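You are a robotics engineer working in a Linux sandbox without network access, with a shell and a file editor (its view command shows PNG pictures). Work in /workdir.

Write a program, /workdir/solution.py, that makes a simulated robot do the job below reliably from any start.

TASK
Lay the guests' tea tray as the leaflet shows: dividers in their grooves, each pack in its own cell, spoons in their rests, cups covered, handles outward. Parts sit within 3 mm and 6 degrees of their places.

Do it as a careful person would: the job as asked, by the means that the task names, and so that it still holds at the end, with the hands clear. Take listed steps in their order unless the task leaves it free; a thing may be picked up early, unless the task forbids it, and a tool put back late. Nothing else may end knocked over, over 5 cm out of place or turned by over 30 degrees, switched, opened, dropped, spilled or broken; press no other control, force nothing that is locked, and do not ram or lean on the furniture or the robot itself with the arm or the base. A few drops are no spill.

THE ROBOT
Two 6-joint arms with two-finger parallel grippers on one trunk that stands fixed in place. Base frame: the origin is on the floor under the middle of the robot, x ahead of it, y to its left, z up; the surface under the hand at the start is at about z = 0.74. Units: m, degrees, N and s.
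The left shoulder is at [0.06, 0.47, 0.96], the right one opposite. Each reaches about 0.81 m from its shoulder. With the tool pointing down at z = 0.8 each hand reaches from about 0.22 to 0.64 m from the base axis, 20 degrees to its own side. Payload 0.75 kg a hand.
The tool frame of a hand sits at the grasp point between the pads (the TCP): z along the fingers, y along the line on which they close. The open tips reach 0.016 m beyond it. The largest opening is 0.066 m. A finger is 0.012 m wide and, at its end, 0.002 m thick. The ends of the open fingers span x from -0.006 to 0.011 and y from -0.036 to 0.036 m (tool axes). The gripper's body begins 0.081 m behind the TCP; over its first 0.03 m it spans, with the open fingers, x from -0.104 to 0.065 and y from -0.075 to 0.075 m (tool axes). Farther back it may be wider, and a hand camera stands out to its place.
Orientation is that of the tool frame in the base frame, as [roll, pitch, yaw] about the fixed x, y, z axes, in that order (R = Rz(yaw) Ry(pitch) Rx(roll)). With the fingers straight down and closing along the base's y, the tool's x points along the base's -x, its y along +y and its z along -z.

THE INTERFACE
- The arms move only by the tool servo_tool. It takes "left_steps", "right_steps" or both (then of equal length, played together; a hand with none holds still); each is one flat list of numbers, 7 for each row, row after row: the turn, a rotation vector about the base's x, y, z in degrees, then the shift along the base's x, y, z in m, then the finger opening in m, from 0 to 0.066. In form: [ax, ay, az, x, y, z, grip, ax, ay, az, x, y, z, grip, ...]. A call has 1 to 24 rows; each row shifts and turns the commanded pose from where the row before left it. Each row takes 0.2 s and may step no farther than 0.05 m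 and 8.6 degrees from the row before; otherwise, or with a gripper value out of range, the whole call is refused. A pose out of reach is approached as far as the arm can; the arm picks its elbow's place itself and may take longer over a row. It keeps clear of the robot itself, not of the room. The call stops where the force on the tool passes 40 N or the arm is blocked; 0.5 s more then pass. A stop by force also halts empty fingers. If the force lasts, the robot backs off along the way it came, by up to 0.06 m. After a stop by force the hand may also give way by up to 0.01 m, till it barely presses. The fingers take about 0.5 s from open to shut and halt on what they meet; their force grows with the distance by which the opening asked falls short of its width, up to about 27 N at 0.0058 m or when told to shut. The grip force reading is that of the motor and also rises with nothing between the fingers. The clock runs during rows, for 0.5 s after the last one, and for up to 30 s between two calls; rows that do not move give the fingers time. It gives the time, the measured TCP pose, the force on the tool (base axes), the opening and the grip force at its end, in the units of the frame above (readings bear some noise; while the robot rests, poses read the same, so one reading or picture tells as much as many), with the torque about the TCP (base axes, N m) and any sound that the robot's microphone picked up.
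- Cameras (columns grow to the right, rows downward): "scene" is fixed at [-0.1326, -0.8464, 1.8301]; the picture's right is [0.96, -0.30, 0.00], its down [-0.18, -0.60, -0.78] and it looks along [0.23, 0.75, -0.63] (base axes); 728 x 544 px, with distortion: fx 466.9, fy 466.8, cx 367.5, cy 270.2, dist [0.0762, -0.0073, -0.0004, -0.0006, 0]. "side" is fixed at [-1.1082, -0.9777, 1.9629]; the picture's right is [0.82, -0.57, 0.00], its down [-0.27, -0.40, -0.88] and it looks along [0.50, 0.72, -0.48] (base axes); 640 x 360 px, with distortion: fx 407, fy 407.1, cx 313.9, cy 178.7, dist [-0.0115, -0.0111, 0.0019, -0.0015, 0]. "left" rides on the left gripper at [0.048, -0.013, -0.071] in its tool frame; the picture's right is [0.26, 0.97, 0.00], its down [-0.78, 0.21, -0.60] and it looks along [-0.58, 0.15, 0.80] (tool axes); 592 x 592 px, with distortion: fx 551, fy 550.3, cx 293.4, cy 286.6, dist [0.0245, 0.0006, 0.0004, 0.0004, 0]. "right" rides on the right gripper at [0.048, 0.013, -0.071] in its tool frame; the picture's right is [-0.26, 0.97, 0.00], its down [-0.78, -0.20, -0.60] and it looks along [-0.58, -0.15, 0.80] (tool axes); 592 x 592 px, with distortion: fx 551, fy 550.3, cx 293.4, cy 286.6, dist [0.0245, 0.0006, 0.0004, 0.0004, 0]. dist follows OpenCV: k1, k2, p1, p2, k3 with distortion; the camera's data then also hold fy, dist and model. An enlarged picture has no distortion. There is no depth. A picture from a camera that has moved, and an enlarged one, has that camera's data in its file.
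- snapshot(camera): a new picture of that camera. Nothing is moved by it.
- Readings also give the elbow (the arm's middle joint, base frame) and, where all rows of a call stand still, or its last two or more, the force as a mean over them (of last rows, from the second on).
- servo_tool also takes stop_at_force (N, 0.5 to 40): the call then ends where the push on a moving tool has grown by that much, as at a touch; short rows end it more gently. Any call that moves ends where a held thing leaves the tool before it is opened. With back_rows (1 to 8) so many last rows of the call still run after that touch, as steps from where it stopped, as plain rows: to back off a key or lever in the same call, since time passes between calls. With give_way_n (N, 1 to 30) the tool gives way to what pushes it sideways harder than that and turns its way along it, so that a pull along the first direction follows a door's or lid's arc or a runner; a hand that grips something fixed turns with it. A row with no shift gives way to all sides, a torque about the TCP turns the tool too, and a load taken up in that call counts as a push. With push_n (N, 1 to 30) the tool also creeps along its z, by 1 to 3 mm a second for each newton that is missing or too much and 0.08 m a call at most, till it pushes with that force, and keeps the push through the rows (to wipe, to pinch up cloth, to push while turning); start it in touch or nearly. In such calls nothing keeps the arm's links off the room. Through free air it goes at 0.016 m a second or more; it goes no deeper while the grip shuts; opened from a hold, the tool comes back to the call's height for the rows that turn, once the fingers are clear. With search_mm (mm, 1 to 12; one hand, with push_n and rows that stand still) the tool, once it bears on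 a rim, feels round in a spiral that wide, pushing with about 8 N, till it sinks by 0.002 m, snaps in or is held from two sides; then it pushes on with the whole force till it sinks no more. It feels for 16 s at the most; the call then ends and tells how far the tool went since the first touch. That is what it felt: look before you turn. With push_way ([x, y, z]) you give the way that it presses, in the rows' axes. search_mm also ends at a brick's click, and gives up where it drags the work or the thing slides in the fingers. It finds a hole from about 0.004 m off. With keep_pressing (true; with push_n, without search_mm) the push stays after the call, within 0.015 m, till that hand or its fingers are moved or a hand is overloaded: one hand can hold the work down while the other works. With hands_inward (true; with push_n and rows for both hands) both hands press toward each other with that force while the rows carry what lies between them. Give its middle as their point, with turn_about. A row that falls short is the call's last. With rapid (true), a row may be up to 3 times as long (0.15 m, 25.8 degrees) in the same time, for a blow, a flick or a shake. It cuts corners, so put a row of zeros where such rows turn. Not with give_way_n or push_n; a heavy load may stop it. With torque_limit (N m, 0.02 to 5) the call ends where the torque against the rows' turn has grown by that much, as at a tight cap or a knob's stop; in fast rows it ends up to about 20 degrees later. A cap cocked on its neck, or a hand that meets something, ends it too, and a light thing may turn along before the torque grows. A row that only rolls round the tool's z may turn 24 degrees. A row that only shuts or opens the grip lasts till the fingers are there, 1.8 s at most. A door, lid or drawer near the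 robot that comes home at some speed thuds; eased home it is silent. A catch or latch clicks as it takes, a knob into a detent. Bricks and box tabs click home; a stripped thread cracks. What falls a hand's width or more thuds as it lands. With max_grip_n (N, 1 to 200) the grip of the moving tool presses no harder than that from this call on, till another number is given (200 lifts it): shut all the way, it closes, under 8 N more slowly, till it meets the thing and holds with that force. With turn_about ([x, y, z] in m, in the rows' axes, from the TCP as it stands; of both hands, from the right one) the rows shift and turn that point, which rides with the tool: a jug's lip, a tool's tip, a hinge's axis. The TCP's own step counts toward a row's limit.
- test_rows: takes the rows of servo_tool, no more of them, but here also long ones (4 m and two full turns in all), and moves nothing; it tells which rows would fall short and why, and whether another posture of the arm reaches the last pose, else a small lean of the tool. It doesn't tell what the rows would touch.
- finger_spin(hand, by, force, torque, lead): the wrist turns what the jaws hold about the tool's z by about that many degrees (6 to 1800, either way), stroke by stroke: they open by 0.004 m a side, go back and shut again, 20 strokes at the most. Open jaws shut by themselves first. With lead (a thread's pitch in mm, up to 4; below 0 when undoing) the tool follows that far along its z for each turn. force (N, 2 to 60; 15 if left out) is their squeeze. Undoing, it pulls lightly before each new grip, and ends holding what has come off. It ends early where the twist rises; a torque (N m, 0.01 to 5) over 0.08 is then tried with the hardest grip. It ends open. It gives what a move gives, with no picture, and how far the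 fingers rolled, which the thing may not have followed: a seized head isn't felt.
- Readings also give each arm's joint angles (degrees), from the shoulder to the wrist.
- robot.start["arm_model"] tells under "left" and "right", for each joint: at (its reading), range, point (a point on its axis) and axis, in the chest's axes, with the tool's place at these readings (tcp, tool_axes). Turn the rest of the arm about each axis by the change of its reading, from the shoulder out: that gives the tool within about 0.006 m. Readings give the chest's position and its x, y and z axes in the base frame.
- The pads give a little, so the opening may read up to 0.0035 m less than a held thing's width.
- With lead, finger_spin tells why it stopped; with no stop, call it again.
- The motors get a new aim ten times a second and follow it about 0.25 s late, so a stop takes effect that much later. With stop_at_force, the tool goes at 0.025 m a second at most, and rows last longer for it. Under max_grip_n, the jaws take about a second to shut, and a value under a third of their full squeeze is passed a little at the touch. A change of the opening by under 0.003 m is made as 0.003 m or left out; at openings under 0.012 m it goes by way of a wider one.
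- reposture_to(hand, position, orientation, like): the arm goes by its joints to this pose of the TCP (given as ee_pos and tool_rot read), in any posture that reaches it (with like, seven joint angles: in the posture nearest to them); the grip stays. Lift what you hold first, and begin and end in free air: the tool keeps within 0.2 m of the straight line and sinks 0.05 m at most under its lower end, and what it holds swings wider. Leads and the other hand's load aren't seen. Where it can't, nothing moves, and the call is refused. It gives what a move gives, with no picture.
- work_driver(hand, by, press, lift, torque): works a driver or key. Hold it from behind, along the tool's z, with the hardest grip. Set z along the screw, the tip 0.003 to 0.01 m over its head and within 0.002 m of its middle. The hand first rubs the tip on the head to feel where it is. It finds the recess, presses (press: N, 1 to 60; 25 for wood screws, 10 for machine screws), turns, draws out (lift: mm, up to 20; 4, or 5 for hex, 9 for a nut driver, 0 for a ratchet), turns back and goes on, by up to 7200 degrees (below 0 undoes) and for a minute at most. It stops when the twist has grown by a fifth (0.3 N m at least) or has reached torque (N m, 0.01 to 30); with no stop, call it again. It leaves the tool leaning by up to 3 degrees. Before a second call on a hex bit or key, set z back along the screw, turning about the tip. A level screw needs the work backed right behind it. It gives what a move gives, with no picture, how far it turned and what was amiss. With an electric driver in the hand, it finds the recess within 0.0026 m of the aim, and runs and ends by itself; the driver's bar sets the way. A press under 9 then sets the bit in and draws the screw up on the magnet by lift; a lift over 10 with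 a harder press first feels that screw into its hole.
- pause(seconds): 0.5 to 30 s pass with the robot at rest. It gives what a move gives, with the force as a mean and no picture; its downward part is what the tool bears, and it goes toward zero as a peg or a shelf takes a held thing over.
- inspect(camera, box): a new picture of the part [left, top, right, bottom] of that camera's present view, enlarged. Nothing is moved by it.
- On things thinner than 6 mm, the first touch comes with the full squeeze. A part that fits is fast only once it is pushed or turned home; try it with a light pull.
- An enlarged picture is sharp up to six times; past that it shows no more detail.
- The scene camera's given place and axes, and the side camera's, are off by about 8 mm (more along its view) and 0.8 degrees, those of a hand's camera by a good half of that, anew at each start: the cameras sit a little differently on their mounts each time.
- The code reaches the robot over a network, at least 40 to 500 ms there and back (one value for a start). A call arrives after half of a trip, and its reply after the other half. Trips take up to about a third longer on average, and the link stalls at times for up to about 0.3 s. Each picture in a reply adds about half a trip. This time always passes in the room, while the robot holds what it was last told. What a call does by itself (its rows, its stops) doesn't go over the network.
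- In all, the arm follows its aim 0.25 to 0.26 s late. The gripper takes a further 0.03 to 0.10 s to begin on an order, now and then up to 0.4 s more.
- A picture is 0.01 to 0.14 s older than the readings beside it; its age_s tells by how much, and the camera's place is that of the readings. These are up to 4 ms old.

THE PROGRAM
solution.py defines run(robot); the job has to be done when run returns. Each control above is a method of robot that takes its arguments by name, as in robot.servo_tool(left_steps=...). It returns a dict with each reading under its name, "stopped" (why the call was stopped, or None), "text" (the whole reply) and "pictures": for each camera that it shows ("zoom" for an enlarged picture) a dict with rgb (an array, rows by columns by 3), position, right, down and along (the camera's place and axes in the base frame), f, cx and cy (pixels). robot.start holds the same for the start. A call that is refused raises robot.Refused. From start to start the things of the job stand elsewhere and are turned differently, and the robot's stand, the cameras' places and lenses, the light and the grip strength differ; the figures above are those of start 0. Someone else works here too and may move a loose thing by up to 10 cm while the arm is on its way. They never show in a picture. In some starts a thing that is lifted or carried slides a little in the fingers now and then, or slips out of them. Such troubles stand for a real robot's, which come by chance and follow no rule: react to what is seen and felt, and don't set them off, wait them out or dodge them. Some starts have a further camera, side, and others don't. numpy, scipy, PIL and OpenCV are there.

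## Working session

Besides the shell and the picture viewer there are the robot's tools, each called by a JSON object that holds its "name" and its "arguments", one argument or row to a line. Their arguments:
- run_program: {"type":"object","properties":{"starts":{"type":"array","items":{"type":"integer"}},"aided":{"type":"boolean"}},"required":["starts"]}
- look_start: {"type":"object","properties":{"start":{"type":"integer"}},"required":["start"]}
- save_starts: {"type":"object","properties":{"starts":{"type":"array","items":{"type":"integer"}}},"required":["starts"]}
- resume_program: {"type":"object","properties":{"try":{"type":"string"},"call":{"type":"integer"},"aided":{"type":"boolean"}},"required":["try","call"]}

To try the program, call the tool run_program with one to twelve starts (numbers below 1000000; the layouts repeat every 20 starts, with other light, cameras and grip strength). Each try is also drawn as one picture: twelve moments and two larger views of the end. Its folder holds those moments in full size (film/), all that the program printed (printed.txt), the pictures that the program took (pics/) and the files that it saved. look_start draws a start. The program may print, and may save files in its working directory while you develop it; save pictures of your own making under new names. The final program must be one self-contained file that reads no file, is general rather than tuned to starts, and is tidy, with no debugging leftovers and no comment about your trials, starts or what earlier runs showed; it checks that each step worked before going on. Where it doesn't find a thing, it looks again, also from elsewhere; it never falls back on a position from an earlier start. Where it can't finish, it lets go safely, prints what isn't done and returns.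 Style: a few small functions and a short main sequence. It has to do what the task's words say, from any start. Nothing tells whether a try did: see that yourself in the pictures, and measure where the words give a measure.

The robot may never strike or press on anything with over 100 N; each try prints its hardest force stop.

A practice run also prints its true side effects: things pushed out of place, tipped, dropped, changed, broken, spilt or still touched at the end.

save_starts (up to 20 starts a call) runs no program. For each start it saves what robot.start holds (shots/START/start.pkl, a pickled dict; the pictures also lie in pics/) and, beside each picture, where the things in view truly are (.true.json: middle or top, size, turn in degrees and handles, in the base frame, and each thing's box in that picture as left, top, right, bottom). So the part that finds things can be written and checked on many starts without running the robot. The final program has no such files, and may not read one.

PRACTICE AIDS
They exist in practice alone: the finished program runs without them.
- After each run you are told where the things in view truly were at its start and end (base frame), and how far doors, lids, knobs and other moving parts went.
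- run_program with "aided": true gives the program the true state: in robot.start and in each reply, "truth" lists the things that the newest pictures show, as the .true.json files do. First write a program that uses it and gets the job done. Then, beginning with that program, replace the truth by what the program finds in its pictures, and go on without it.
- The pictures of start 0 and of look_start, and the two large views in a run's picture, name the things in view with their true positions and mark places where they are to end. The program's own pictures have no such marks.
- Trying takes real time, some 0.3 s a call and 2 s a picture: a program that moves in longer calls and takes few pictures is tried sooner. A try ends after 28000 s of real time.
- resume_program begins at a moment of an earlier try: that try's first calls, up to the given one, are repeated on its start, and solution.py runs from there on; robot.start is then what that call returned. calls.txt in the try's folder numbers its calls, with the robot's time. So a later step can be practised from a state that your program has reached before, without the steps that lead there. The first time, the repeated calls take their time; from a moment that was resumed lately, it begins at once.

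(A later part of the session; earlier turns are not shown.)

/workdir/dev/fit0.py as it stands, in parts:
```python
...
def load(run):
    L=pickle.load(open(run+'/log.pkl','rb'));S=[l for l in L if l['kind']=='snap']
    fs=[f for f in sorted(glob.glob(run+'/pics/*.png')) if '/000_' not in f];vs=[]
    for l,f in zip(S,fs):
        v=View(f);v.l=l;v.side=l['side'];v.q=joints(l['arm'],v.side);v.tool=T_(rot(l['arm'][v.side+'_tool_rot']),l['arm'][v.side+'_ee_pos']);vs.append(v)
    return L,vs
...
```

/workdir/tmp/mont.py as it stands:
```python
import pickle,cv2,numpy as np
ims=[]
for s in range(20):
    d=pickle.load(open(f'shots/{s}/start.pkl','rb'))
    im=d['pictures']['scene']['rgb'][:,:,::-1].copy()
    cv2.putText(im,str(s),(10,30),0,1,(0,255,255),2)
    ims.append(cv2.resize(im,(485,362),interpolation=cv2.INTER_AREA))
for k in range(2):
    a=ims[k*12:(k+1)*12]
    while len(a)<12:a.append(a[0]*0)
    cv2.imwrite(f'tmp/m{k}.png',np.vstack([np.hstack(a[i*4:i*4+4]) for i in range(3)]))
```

```bash
cd /workdir && cat dev/fit0.py && cat dev/f3.py && cat dev/mont.py
```

```text
"""offline edge fitter (units m)"""
import sys;sys.path.insert(0,'/workdir/dev')
from base import *
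import cv2,glob
from mont import mont
def T_(R=np.eye(3),p=(0,0,0)):
    T=np.eye(4);T[:3,:3]=R;T[:3,3]=p;return T
def inv(T): return T_(T[:3,:3].T,-T[:3,:3].T@T[:3,3])
def app(T,P): return P@T[:3,:3].T+T[:3,3]
def ex(x): return T_(cv2.Rodrigues(np.array(x[:3],float))[0],x[3:6])
def lg(T): return np.r_[Ro.from_matrix(T[:3,:3]).as_rotvec(),T[:3,3]]
def orth(R):
    u,_,v=np.linalg.svd(R);return u@v
class View:
    def __init__(s,f,c=None):
        s.name=os.path.basename(f)[:-4];s.bgr=cv2.imread(f)
        c=c or json.load(open(f[:-3]+'json'));s.c=c
        s.read=T_(orth(np.array([c['right'],c['down'],c['along']]).T),c['position']);s.T=s.read.copy()
        s.f=np.array([c['f'],c.get('fy',c['f'])]);s.c0=np.array([c['cx'],c['cy']]);s.d=np.array(c.get('dist',np.zeros(5)))
        s.im=cv2.GaussianBlur(s.bgr.astype(np.float32),(0,0),.7)
        s.mask=np.zeros(s.bgr.shape[:2],np.uint8)
    def pc(s,Q):
        z=np.maximum(Q[...,2],1e-3);x,y=Q[...,0]/z,Q[...,1]/z;r=x*x+y*y;k=1+s.d[0]*r+s.d[1]*np.minimum(r,1)**2
        return np.stack([x*k+2*s.d[2]*x*y+s.d[3]*(r+2*x*x),y*k+s.d[2]*(r+2*y*y)+2*s.d[3]*x*y],-1)*s.f+s.c0
    def proj(s,P,T=None): return s.pc(app(inv(s.T if T is None else T),P))
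    def ray(s,u):
        K=np.array([[s.f[0],0,s.c0[0]],[0,s.f[1],s.c0[1]],[0,0,1]])
        x=cv2.undistortPoints(np.array(u,float).reshape(-1,1,2),K,s.d)[:,0]
        return np.c_[x,np.ones(len(x))]@s.T[:3,:3].T
    def hit(s,u,z):
        d=s.ray(u);return s.T[:3,3]+d*((z-s.T[2,3])/d[:,2])[:,None]
def line(a,b,n):
    a,b=np.array(a,float),np.array(b,float);t=(np.arange(n)[:,None]+1)/(n+1)
    return np.c_[a+(b-a)*t,np.tile((b-a)/np.linalg.norm(b-a),(n,1))]
def circle(x,y,z,r,n):
    a=(np.arange(n)+.3)*2*np.pi/n;c,s=np.cos(a),np.sin(a)
    return np.c_[x+r*c,y+r*s,z+0*a,-s,c,0*a]
def rect(x0,x1,y0,y1,z,n,m):
    return np.vstack([line((x0,y0,z),(x1,y0,z),n),line((x1,y0,z),(x1,y1,z),m),line((x1,y1,z),(x0,y1,z),n),line((x0,y1,z),(x0,y0,z),m)])
def boxedges(x0,x1,y0,y1,z0,z1,n,m,k):
    return np.vstack([rect(x0,x1,y0,y1,z0,n,m),rect(x0,x1,y0,y1,z1,n,m)]+[line((x,y,z0),(x,y,z1),k) for x in(x0,x1) for y in(y0,y1)])
def hidden(P,eye,boxes,eps=.0004):
    if not len(boxes): return np.zeros(len(P),bool)
    B=np.array(boxes).reshape(-1,3,2);d=(eye-P)[:,None,:];d=np.where(np.abs(d)<1e-9,1e-9,d)
    a=(B[None,:,:,0]+eps-P[:,None])/d;b=(B[None,:,:,1]-eps-P[:,None])/d
    lo=np.minimum(a,b).max(2);hi=np.maximum(a,b).min(2)
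    return ((hi>np.maximum(lo,0))&(lo<1)).any(1)
def normals(v,E,T=None):
    Tc=inv(v.T if T is None else T);Q=app(Tc,E[:,:3])
    u=v.pc(Q);t=v.pc(app(Tc,E[:,:3]+1e-4*E[:,3:6]))-u;t/=np.linalg.norm(t,axis=1)[:,None]+1e-12
    h,w=v.mask.shape;ok=(Q[:,2]>.02)&(u>4).all(1)&(u<[w-5,h-5]).all(1)
    ui=np.clip(u,0,[w-1,h-1]).astype(int);ok&=v.mask[ui[:,1],ui[:,0]]==0
    return u,np.c_[-t[:,1],t[:,0]],ok
def profile(v,u,n,R):
    s=np.arange(-R-1,R+2);t=np.c_[n[:,1],-n[:,0]];I=[]
    for k in(-2,0,2):
        m=(u[:,None]+s[None,:,None]*n[:,None]+k*t[:,None]).astype(np.float32)
        I.append(cv2.remap(v.im,m[...,0],m[...,1],cv2.INTER_LINEAR,borderMode=cv2.BORDER_REPLICATE))
    M=(I[0]+I[1]+I[2])/3
    g=np.linalg.norm(M[:,2:]-M[:,:-2],axis=2);gt=np.linalg.norm(I[2]-I[0],axis=2)[:,1:-1]
    return g,np.maximum(g-.5*gt,0)/(M[:,1:-1].mean(2)+25)
def search(v,u,n,sig):
    R=int(3*sig+2);g,h=profile(v,u,n,R);s=np.arange(-R+1,R)
    c=g[:,1:-1];pk=(c>=g[:,2:])&(c>g[:,:-2])
    h=h[:,1:-1];h=pk*(h/(h+.15))**2;w=h*np.exp(-.5*(s/(1.3*sig))**2);j=w.argmax(1);i=np.arange(len(u))
    a,b,d=g[i,j],g[i,j+1],g[i,j+2]
    return s[j]+np.clip(.5*(a-d)/(a-2*b+d-1e-9),-.5,.5),h[i,j]
def fitcam(v,E,boxes,T,sigs,pri=None):
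    """T camera in model frame"""
    T0=T
    for sig in sigs:
        u,n,ok=normals(v,E,T);ok&=~hidden(E[:,:3],T[:3,3],boxes)
        if ok.sum()<10: return T,0
        u,n=u[ok],n[ok];d,w=search(v,u,n,sig);Q=app(inv(T),E[ok,:3])
        gq=np.c_[n*v.f/Q[:,2:],-(n*v.f*Q[:,:2]).sum(1)/Q[:,2]**2]
        J=-np.c_[np.cross(Q,gq),gq];x=np.zeros(6)
        for _ in range(4):
            ww=w/(1+((d-J@x)/(.6*sig))**2)**2/sig**2
            x=np.linalg.solve(J.T@(J*ww[:,None])+np.diag([1/.02**2]*3+[1/.004**2]*3),J.T@(ww*d))
        T=T@ex(x)
    return T,(w*np.exp(-.5*((d-J@x)/1.)**2)).sum()/(len(w)+30)
def draw(v,E,boxes=(),T=None,s=1,im=None,col=(0,255,255)):
    T=v.T if T is None else T
    im=cv2.resize((255*(v.bgr/255)**.7).astype(np.uint8),None,fx=s,fy=s,interpolation=cv2.INTER_CUBIC) if im is None else im
    u,n,ok=normals(v,E,T);ok&=~hidden(E[:,:3],T[:3,3],boxes)
    for p in u[ok]: cv2.circle(im,tuple(np.int32(((p+.5)*s-.5)*16)),14,col,-1,cv2.LINE_AA,4)
    return im
def fingermask(vs):
    m=np.percentile([v.bgr.max(2) for v in vs],85,axis=0)<45
    m=cv2.morphologyEx(m.astype(np.uint8),cv2.MORPH_CLOSE,np.ones((41,41)))
    m=cv2.dilate(m,np.ones((13,13)))
    for v in vs: v.mask=m
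def load(run):
    L=pickle.load(open(run+'/log.pkl','rb'));S=[l for l in L if l['kind']=='snap']
    fs=[f for f in sorted(glob.glob(run+'/pics/*.png')) if '/000_' not in f];vs=[]
    for l,f in zip(S,fs):
        v=View(f);v.l=l;v.side=l['side'];v.q=joints(l['arm'],v.side);v.tool=T_(rot(l['arm'][v.side+'_tool_rot']),l['arm'][v.side+'_ee_pos']);vs.append(v)
    return L,vs
TP=dict(zb=0,rim=5,zr=20,zf=12,cx0=-156.5,cx1=3.5,cy0=43.5,cy1=108.5,ix0=-151,ix1=-2,iy0=51,iy1=101,zc=50,
 bx=110,by=68,br=28,ux=108,uy=-40,ur=29,my0=-18,my1=-78,mr=17,gw=2.5,gy0=47,gy1=105,g0=-114.5,g1=-76.5,g2=-38.5,
 sx=50,sy0=-29,sy1=-91,sl=10.5,si=5.6,sw=3,sz=26,sz1=22)
def tray(p,fine=True):
    p={k:v/1000 for k,v in p.items()};g=type('o',(),p)
    E=[rect(-.17,.17,-.12,.12,g.zr,50,36),rect(-.17,.17,-.12,.12,g.zb,50,36),rect(-.17+g.rim,.17-g.rim,-.12+g.rim,.12-g.rim,g.zr,50,36),rect(-.17+g.rim,.17-g.rim,-.12+g.rim,.12-g.rim,g.zf,50,36),
       boxedges(g.cx0,g.cx1,g.cy0,g.cy1,g.zf,g.zc,30,14,8),rect(g.ix0,g.ix1,g.iy0,g.iy1,g.zc,24,12),
       circle(g.bx,g.by,g.zf,g.br,50),circle(g.ux,g.uy,g.zf,g.ur,50),circle(-g.ux,g.uy,g.zf,g.ur,50),circle(0,g.my0,g.zf,g.mr,36),circle(0,g.my1,g.zf,g.mr,36)]
    B=[(-.17,.17,-.12,.12,0,g.zf),(-.17,-.17+g.rim,-.12,.12,0,g.zr),(.17-g.rim,.17,-.12,.12,0,g.zr),(-.17,.17,-.12,-.12+g.rim,0,g.zr),(-.17,.17,.12-g.rim,.12,0,g.zr),
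       (g.cx0,g.cx1,g.cy0,g.iy0,0,g.zc),(g.cx0,g.cx1,g.iy1,g.cy1,0,g.zc),(g.cx0,g.ix0,g.cy0,g.cy1,0,g.zc),(g.ix1,g.cx1,g.cy0,g.cy1,0,g.zc)]
    if fine:
        for x in(g.g0,g.g1,g.g2):
            for a,b in((g.gy0,g.iy0),(g.gy1,g.iy1)):
                E+=[line((x-g.gw,a,g.zc),(x-g.gw,b,g.zc),2),line((x+g.gw,a,g.zc),(x+g.gw,b,g.zc),2),line((x-g.gw,a,g.zc),(x+g.gw,a,g.zc),2)]
        for x in(-g.sx,g.sx):
            for y in(g.sy0,g.sy1):
                for s in(-1,1):
                    a,b=sorted([x+s*g.si,x+s*g.sl]);E+=[rect(a,b,y-g.sw,y+g.sw,g.sz,2,2)]+[line((x+s*g.sl,y+k*g.sw,g.zf),(x+s*g.sl,y+k*g.sw,g.sz),4) for k in(-1,1)];B.append((a,b,y-g.sw,y+g.sw,0,g.sz))
                E.append(rect(x-g.sl,x+g.sl,y-g.sw,y+g.sw,g.zf,5,2));B.append((x-g.sl,x+g.sl,y-g.sw,y+g.sw,0,g.sz1))
                E+=[line((x-g.si,y+k*g.sw,g.sz1),(x+g.si,y+k*g.sw,g.sz1),3) for k in(-1,1)]
    return np.vstack(E),B
def bundle(vs,Ts,model,P,free,sigs,cams=True,pri=3.,quiet=False):
    P=dict(P);K=len(free)
    for sig in sigs:
        E,B=model(P)[:2];D=[(model({**P,k:P[k]+.01})[0][:,:3]-E[:,:3])/.01 for k in free]
        obs=[]
        for v in vs:
            T=Ts[v.name];u,n,ok=normals(v,E,T);ok&=~hidden(E[:,:3],T[:3,3],B)
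            if ok.sum()<6: continue
            u,n=u[ok],n[ok];d,w=search(v,u,n,sig);Q=app(inv(T),E[ok,:3])
            gq=np.c_[n*v.f/Q[:,2:],-(n*v.f*Q[:,:2]).sum(1)/Q[:,2]**2]
            obs.append((v,d,w,-np.c_[np.cross(Q,gq),gq]*cams,np.array([(gq@T[:3,:3].T*a[ok]).sum(1) for a in D]).T))
        N=K+6*len(obs);x=np.zeros(N)
        for _ in range(4):
            H=np.diag([1/pri**2]*K+([1/.02**2]*3+[1/.004**2]*3)*len(obs));g=np.zeros(N);sc=[]
            for i,(v,d,w,Jc,Jp) in enumerate(obs):
                ix=np.r_[:K,K+6*i:K+6*i+6];J=np.c_[Jp,Jc];r=d-J@x[ix];ww=w/(1+(r/(.6*sig))**2)**2/sig**2
                H[np.ix_(ix,ix)]+=J.T@(J*ww[:,None]);g[ix]+=J.T@(ww*d);sc.append((w*np.exp(-.5*r**2)).mean())
            x=np.linalg.solve(H,g)
        for i,k in enumerate(free): P[k]+=x[i]
        for i,o in enumerate(obs): Ts[o[0].name]=Ts[o[0].name]@ex(x[K+6*i:K+6*i+6])
    sd=np.sqrt(np.diag(np.linalg.inv(H)))
    if not quiet: print('score',np.mean(sc).round(3),' '.join(f'{k}={P[k]:.2f}({sd[i]:.2f})' for i,k in enumerate(free)))
    return P
TP=dict(zb=0,rim=6,zr=26,zf=20,cx0=-156,cx1=4,cy0=43,cy1=109,ix0=-150,ix1=-2,iy0=51,iy1=101,zc=50,
 bx=110,by=68,br=27,ux=108,uy=-40,ur=31,my0=-18,my1=-78,mr=17,gw=2.5,gy0=47,gy1=105,g0=-114,g1=-76,g2=-38,
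 sx=50,sy0=-29,sy1=-90,sl=10.2,si=6.3,sw=3,sz=38,sz1=32)
def frames(side,q):
    s=SG[side];A=Rz(s*q[0]);S=shoulder(side)
    e=S+A@Ry(q[1]+BEND)@[0,0,UP];F=A@Ry(q[1]+q[2]-90);w=e+F[:,0]*FORE
    G=F@Rx(s*q[3]);H=G@Ry(q[4])
    return np.array([S,S,e,w,w,w]),np.array([[0,0,s],A[:,1],A[:,1],s*F[:,0],G[:,1],s*H[:,0]])
from fit0 import *
from scipy.optimize import least_squares
L,vs=load('runs/004_start6')
for s in SG: fingermask([v for v in vs if v.side==s])
use=vs[:24]+vs[-8:];P,Ts=pickle.load(open('tmp/tray6b.pkl','rb'))
E,B=tray(TP)
for v in use: Ts[v.name],v.sc=fitcam(v,E,B,Ts[v.name],[2,1.5,1.5,1,1,1])
pickle.dump(Ts,open('tmp/cams6.pkl','wb'))
W=T_(Rz(-90),(.378,.139,.74))
for i,l in enumerate(L):
    if l['kind']=='snap':
        m=L[i-1];l['qc']=ik(m['side'],*m['cmd'])
for v in use:
    e=lg(inv(v.tool)@W@Ts[v.name]@inv(v.read)@v.tool)
    k=lg(inv(v.tool)@T_(*fk(v.side,v.q)[::-1]))
    print(v.name,round(v.sc,2),np.degrees(e[:3]).round(1),(e[3:]*1000).round(1),'cmd-q',(v.l['qc']-v.q).round(2),'fk',(k[3:]*1000).round(1))
V=vs[:24]
def res(x,mode):
    out=[]
    for v in V:
        q=ik(v.side,v.tool[:3,3],v.tool[:3,:3])
        Pn,Ax=frames(v.side,q);tip=v.tool[:3,3];com=tip-.12*v.tool[:3,2]
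        tq=np.cross(com-Pn,[0,0,-1]);tq=(tq*Ax).sum(1)
        dq=x[:6]+(mode>0)*x[18:24]*tq*5+(mode>1)*x[24:30]*np.sign(v.l['qc']-q)
        p,R=fk(v.side,q+dq);C=T_(R,p)@inv(v.tool)@v.read@ex(x[6:12]*[.01745,.01745,.01745,.001,.001,.001])
        Wx=W@ex(np.r_[x[12:15]*.01745,x[15:18]*.001])
        D=T_(p=(0,0,.2));e=lg(inv(C@D)@Wx@Ts[v.name]@D);out+=[*(np.degrees(e[:3])*3),*(e[3:]*1000)]
    return np.r_[out,x[:6]*.1,x[6:9],x[9:12]*.1,x[12:15]*[20,20,2],x[15:18]*[2,2,20],x[18:]*.1]
for mode in(0,1,2):
    r=least_squares(res,np.zeros(30),args=(mode,),loss='soft_l1');e=r.fun[:6*len(V)].reshape(-1,6)
    print(mode,'rms',np.sqrt((e**2).mean(0))/[3,3,3,1,1,1]);print(r.x.reshape(-1,6).round(2))
import sys,cv2,numpy as np,os
def mont(ims,out,cols=5,w=380,labels=None):
    T=[]
    for i,im in enumerate(ims):
        lab=labels[i] if labels else ''
        if isinstance(im,str): lab=lab or os.path.basename(im)[:-4];im=cv2.imread(im)
        h=w if im.shape[0]==im.shape[1] or T and T[0].shape[0]==w else int(w*im.shape[0]/im.shape[1])
        if T: h=T[0].shape[0]
        im=cv2.resize(im,(w,h),interpolation=cv2.INTER_AREA if w<im.shape[1] else cv2.INTER_CUBIC)
        cv2.putText(im,lab,(4,16),0,.5,(0,255,255),1);T.append(im)
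    while len(T)%cols:T.append(T[0]*0)
    cv2.imwrite(out,np.vstack([np.hstack(T[i:i+cols]) for i in range(0,len(T),cols)]))
if __name__=='__main__': mont(sys.argv[3:],'tmp/m.png',int(sys.argv[1]),int(sys.argv[2]))
```

```bash
cd /workdir && ls runs/004_start6/pics | grep png | tr '\n' ' ' && python dev/mont.py 5 380 $(ls runs/004_start6/pics/*.png | grep -v /000_ | sed -n 25,39p)
```

```text
000_left.png 000_right.png 000_scene.png 000_side.png 003_left.png 006_left.png 008_left.png 011_left.png 014_left.png 016_left.png 019_left.png 021_left.png 024_left.png 026_left.png 030_left.png 033_left.png 037_left.png 040_left.png 042_left.png 044_left.png 047_left.png 049_left.png 052_left.png 054_left.png 056_left.png 059_left.png 061_left.png 064_left.png 066_left.png 069_left.png 071_left.png 073_left.png 076_left.png 078_left.png 081_left.png 083_left.png 085_left.png 088_left.png 092_left.png 096_left.png 098_left.png 100_left.png 105_right.png 108_right.png 110_right.png 112_right.png 115_right.png 117_right.png 119_right.png 121_right.png 123_right.png 126_right.png 128_right.png 132_right.png 134_right.png 136_right.png 138_right.png 141_right.png 143_right.png 145_right.png 147_right.png 150_right.png 152_right.png 154_right.png 
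```

View /workdir/tmp/m.png

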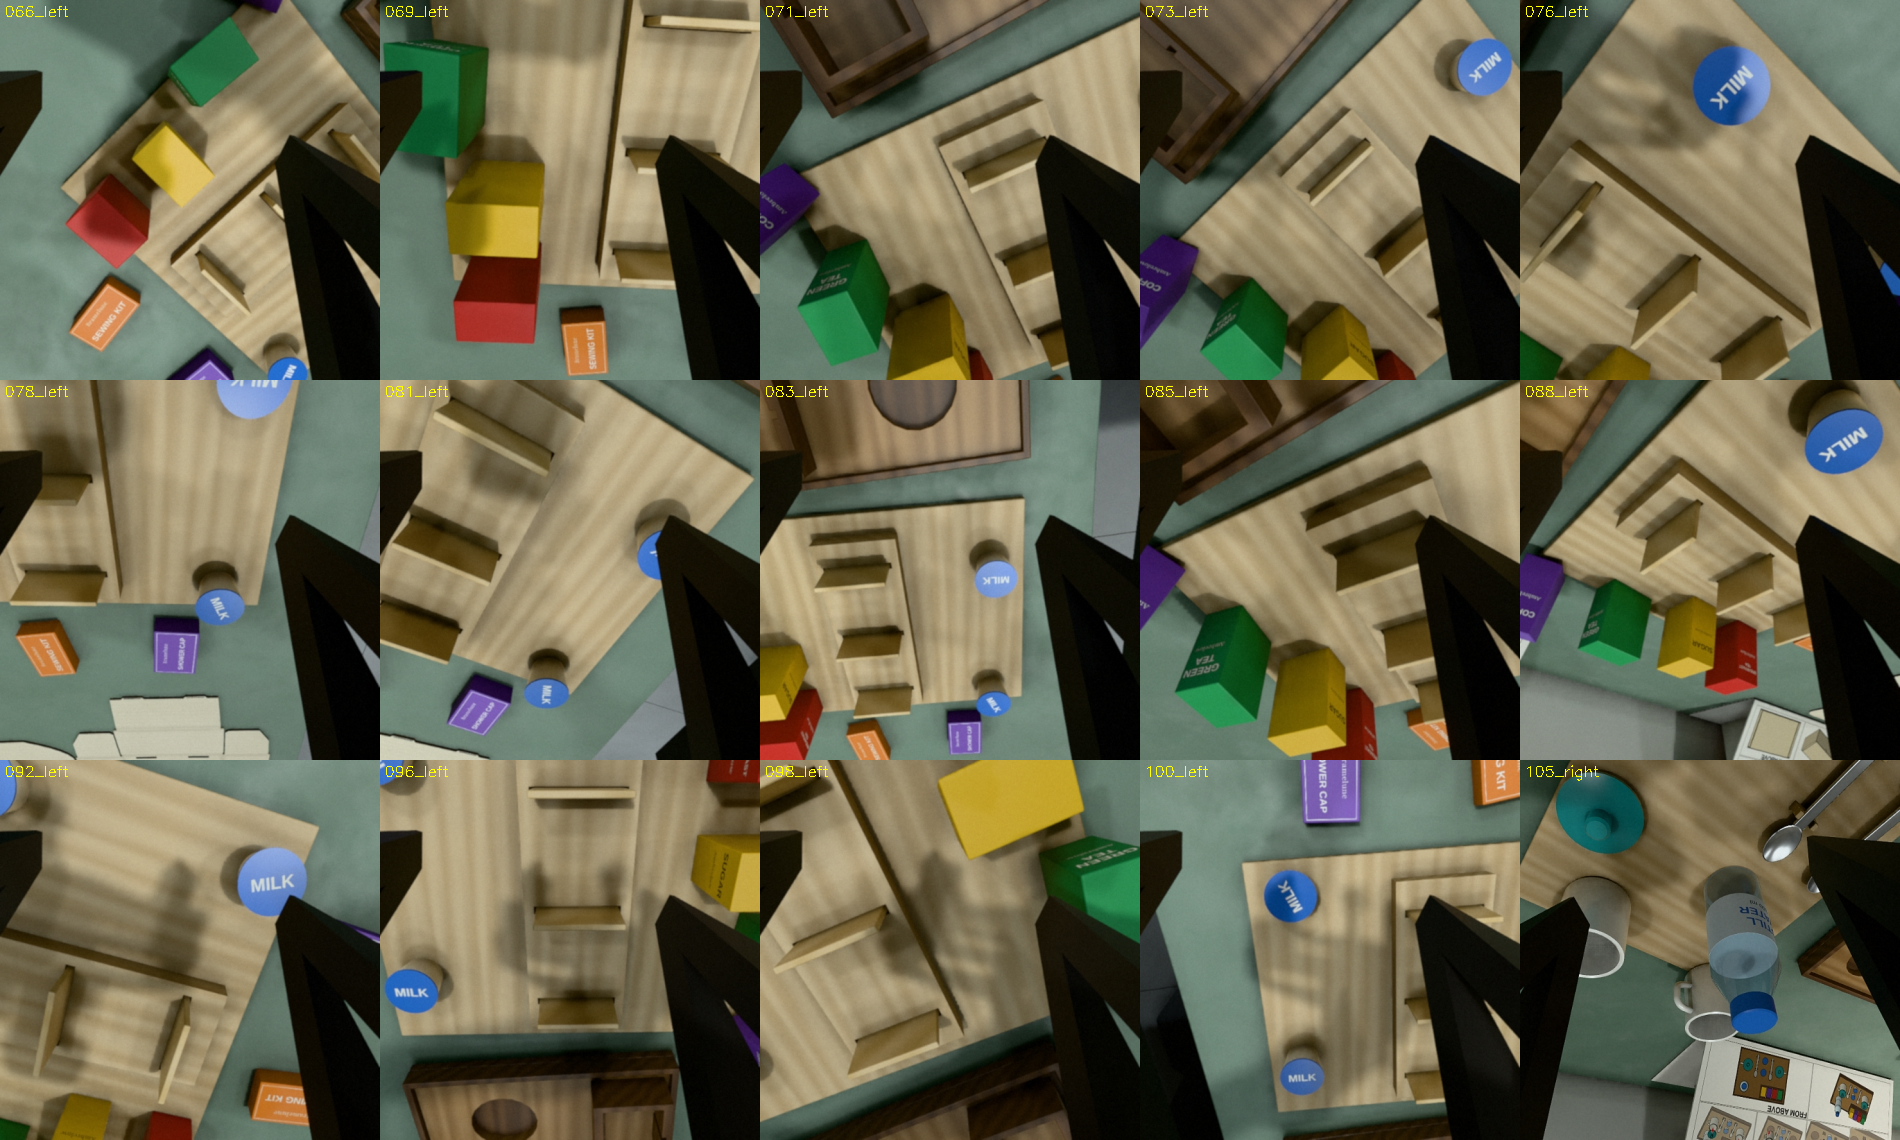

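View /workdir/start0/pics/000_scene.png

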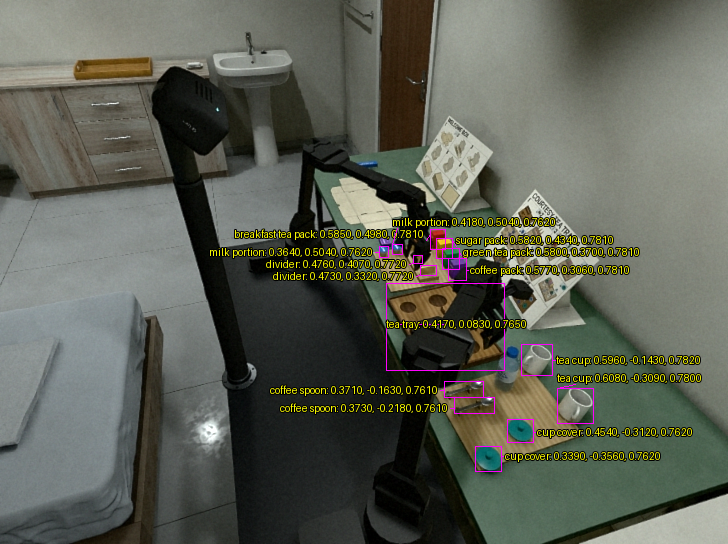

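```bash
cd /workdir && python dev/mont.py 4 440 $(ls runs/004_start6/pics/*.png | grep -v /000_ | sed -n 40,51p)
```

```text
(no output)
```

View /workdir/tmp/m.png

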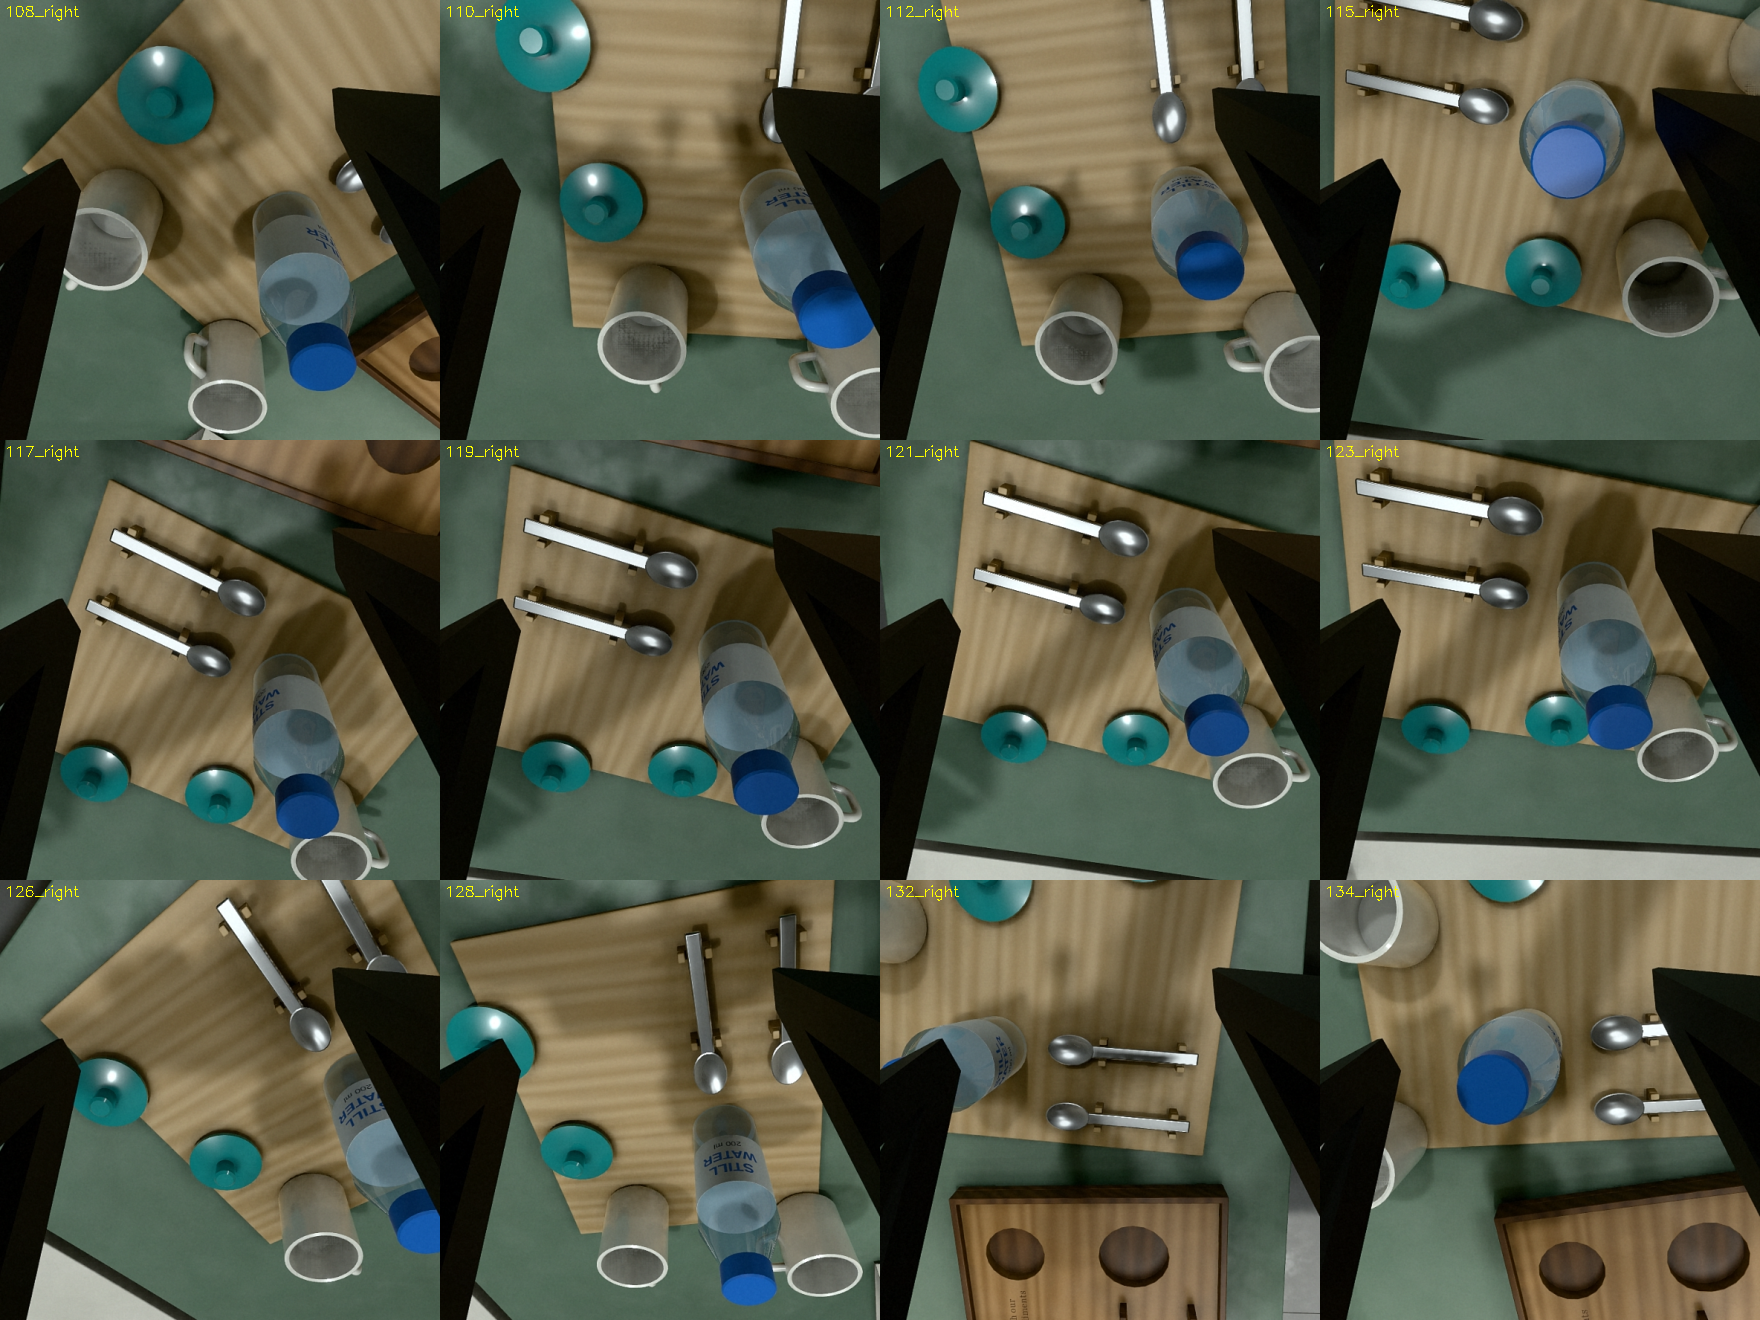

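View /workdir/tmp/leaf.png

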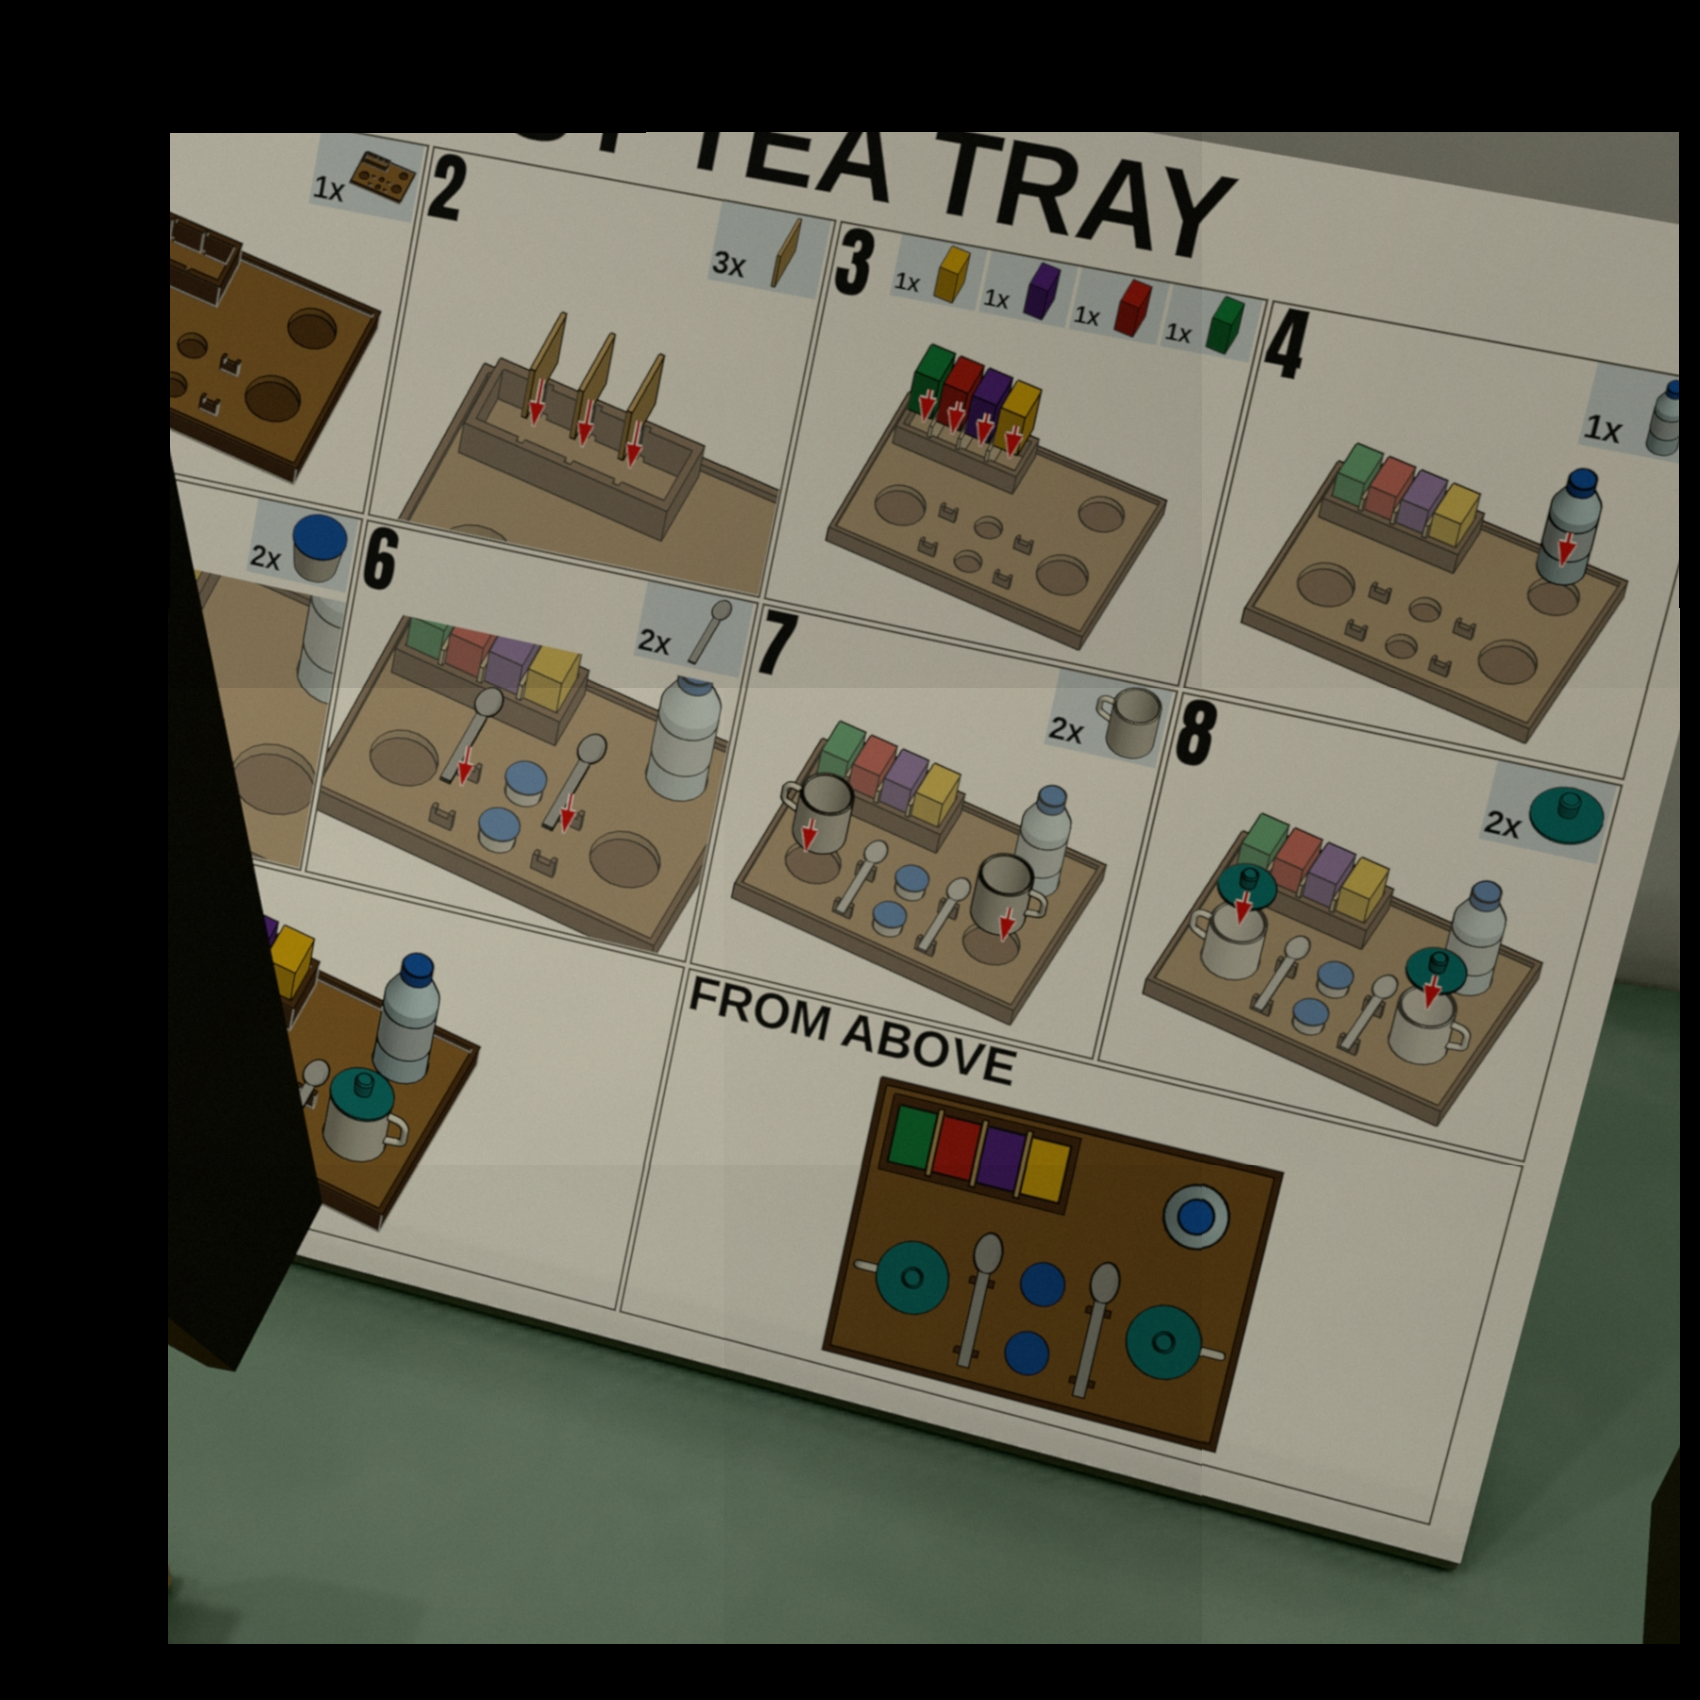

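```bash
cd /workdir && cat runs/004_start6/pics/108_right.json | tr -d ' \n' | head -c 900; echo; python - <<'E'
import pickle
L=pickle.load(open('runs/004_start6/log.pkl','rb'))
l=[x for x in L if x['kind']=='snap'][40]
print({k:v for k,v in l.items() if k not in('truth','arm','cmd')})
print({k:v for k,v in l['arm'].items()})
seen={}
for x in L:
    for t in x.get('truth',[]):
        seen[(t['name'],tuple(t['centre']))]=t
for t in seen.values(): print({k:v for k,v in t.items() if k not in('box','boxes')})
E
```

```text
{"position":[0.3628,-0.2951,1.0227],"right":[-0.6862,0.7271,-0.0198],"down":[0.6411,0.6175,0.4558],"along":[0.3436,0.3002,-0.8899],"f":551.0,"cx":293.4,"cy":286.6,"fy":550.3,"dist":[0.0245,0.0006,0.0004,0.0004,0],"model":"radial","age_s":0.043}
{'stopped': None, 'taken': '', 'pictures': {'right': {'position': array([ 0.3341, -0.2129,  1.0345]), 'right': array([ 0.0905,  0.9936, -0.0678]), 'down': array([ 0.9366, -0.0617,  0.3449]), 'along': array([ 0.3386, -0.0947, -0.9361]), 'f': 551.0, 'cx': 293.4, 'cy': 286.6, 'fy': 550.3, 'dist': array([0.0245, 0.0006, 0.0004, 0.0004, 0.    ]), 'model': 'radial', 'age_s': 0.042}}, 'side': 'right', 'kind': 'snap'}
{'stopped': None, 'time_s': 154.3, 'left_ee_pos': [0.3001, 0.4213, 1.0519], 'left_tool_rot': [-179.5, -0.2, -179.8], 'left_ft_force': [-0.7, 1.0, -1.7], 'left_ft_torque': [-0.06, -0.08, 0.01], 'left_width': 0.066, 'left_grip_force': 0.1, 'left_joint angles': [11.0, -21.5, 0.0, 113.3, 0.5, 88.3, 11.1], 'left_elbow': [0.007, 0.4802, 1.2609], 'right_ee_pos': [0.3614, -0.2215, 0.9523], 'right_tool_rot': [179.6, -16.8, -171.0], 'right_ft_force': [-3.7, -2.6, -1.3], 'right_ft_torque': [0.05, -0.06, 0.0], 'right_width': 0.066, 'right_grip_force': 0.0, 'right_joint angles': [35.5, 18.7, 0.0, 87.1, 7.8, 89.2, 25.4],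 'right_elbow': [0.1843, -0.3811, 1.2249], "right joints allow a turn about the tool's z of": [150.0, -200.0], 'chest position': [-0.0001, -0.0, 0.9598], 'chest axes': [[1.0, 0.0, 0.0], [0.0, 1.0, 0.0], [0.0, 0.0, 1.0]]}
{'name': 'tea tray', 'centre': [0.378, 0.139, 0.765], 'size': [0.34, 0.24, 0.05], 'yaw': -90.0, 'tilt': 0, 'foot_top_z': [0.74, 0.79]}
{'name': 'divider', 'centre': [0.423, 0.532, 0.772], 'size': [0.004, 0.057, 0.048], 'yaw': -93.0, 'tilt': 0, 'foot_top_z': [0.748, 0.796]}
{'name': 'divider', 'centre': [0.418, 0.458, 0.772], 'size': [0.004, 0.057, 0.048], 'yaw': -93.0, 'tilt': 0, 'foot_top_z': [0.748, 0.796]}
{'name': 'divider', 'centre': [0.414, 0.383, 0.772], 'size': [0.004, 0.057, 0.048], 'yaw': -93.0, 'tilt': 0, 'foot_top_z': [0.748, 0.796]}
{'name': 'green tea pack', 'centre': [0.551, 0.417, 0.781], 'size': [0.032, 0.048, 0.066], 'yaw': -9.0, 'tilt': 0, 'foot_top_z': [0.748, 0.814]}
{'name': 'breakfast tea pack', 'centre': [0.529, 0.547, 0.781], 'size': [0.032, 0.048, 0.066], 'yaw': -93.0, 'tilt': 0, 'foot_top_z': [0.748, 0.814]}
{'name': 'coffee pack', 'centre': [0.574, 0.34, 0.779], 'size': [0.032, 0.048, 0.066], 'yaw': 108.0, 'tilt': 15, 'foot_top_z': [0.74, 0.818]}
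{'name': 'sugar pack', 'centre': [0.525, 0.483, 0.781], 'size': [0.032, 0.048, 0.066], 'yaw': -93.0, 'tilt': 0, 'foot_top_z': [0.748, 0.814]}
{'name': 'tea cup', 'centre': [0.565, -0.121, 0.781], 'size': [0.083, 0.06, 0.066], 'yaw': -99.0, 'tilt': 0, 'foot_top_z': [0.748, 0.814]}
{'name': 'cup cover', 'centre': [0.43, -0.287, 0.762], 'size': [0.062, 0.062, 0.029], 'yaw': 82.0, 'tilt': 0, 'foot_top_z': [0.748, 0.777]}
{'name': 'coffee spoon', 'centre': [0.345, -0.098, 0.761], 'size': [0.024, 0.116, 0.005], 'yaw': -97.0, 'tilt': 0, 'foot_top_z': [0.759, 0.763]}
{'name': 'tea cup', 'centre': [0.527, -0.261, 0.781], 'size': [0.083, 0.06, 0.066], 'yaw': 4.0, 'tilt': 0, 'foot_top_z': [0.748, 0.814]}
{'name': 'cup cover', 'centre': [0.317, -0.305, 0.762], 'size': [0.062, 0.062, 0.029], 'yaw': 40.0, 'tilt': 0, 'foot_top_z': [0.748, 0.777]}
{'name': 'milk portion', 'centre': [0.295, 0.407, 0.762], 'size': [0.037, 0.037, 0.027], 'yaw': -5.0, 'tilt': 0, 'foot_top_z': [0.748, 0.775]}
{'name': 'coffee spoon', 'centre': [0.339, -0.153, 0.761], 'size': [0.024, 0.116, 0.005], 'yaw': -97.0, 'tilt': 0, 'foot_top_z': [0.759, 0.763]}
{'name': 'sealed water bottle', 'centre': [0.443, -0.161, 0.819], 'size': [0.052, 0.052, 0.142], 'yaw': -97.0, 'tilt': 0, 'foot_top_z': [0.748, 0.89]}
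{'name': 'milk portion', 'centre': [0.31, 0.561, 0.762], 'size': [0.037, 0.037, 0.027], 'yaw': 111.0, 'tilt': 0, 'foot_top_z': [0.748, 0.775]}
```

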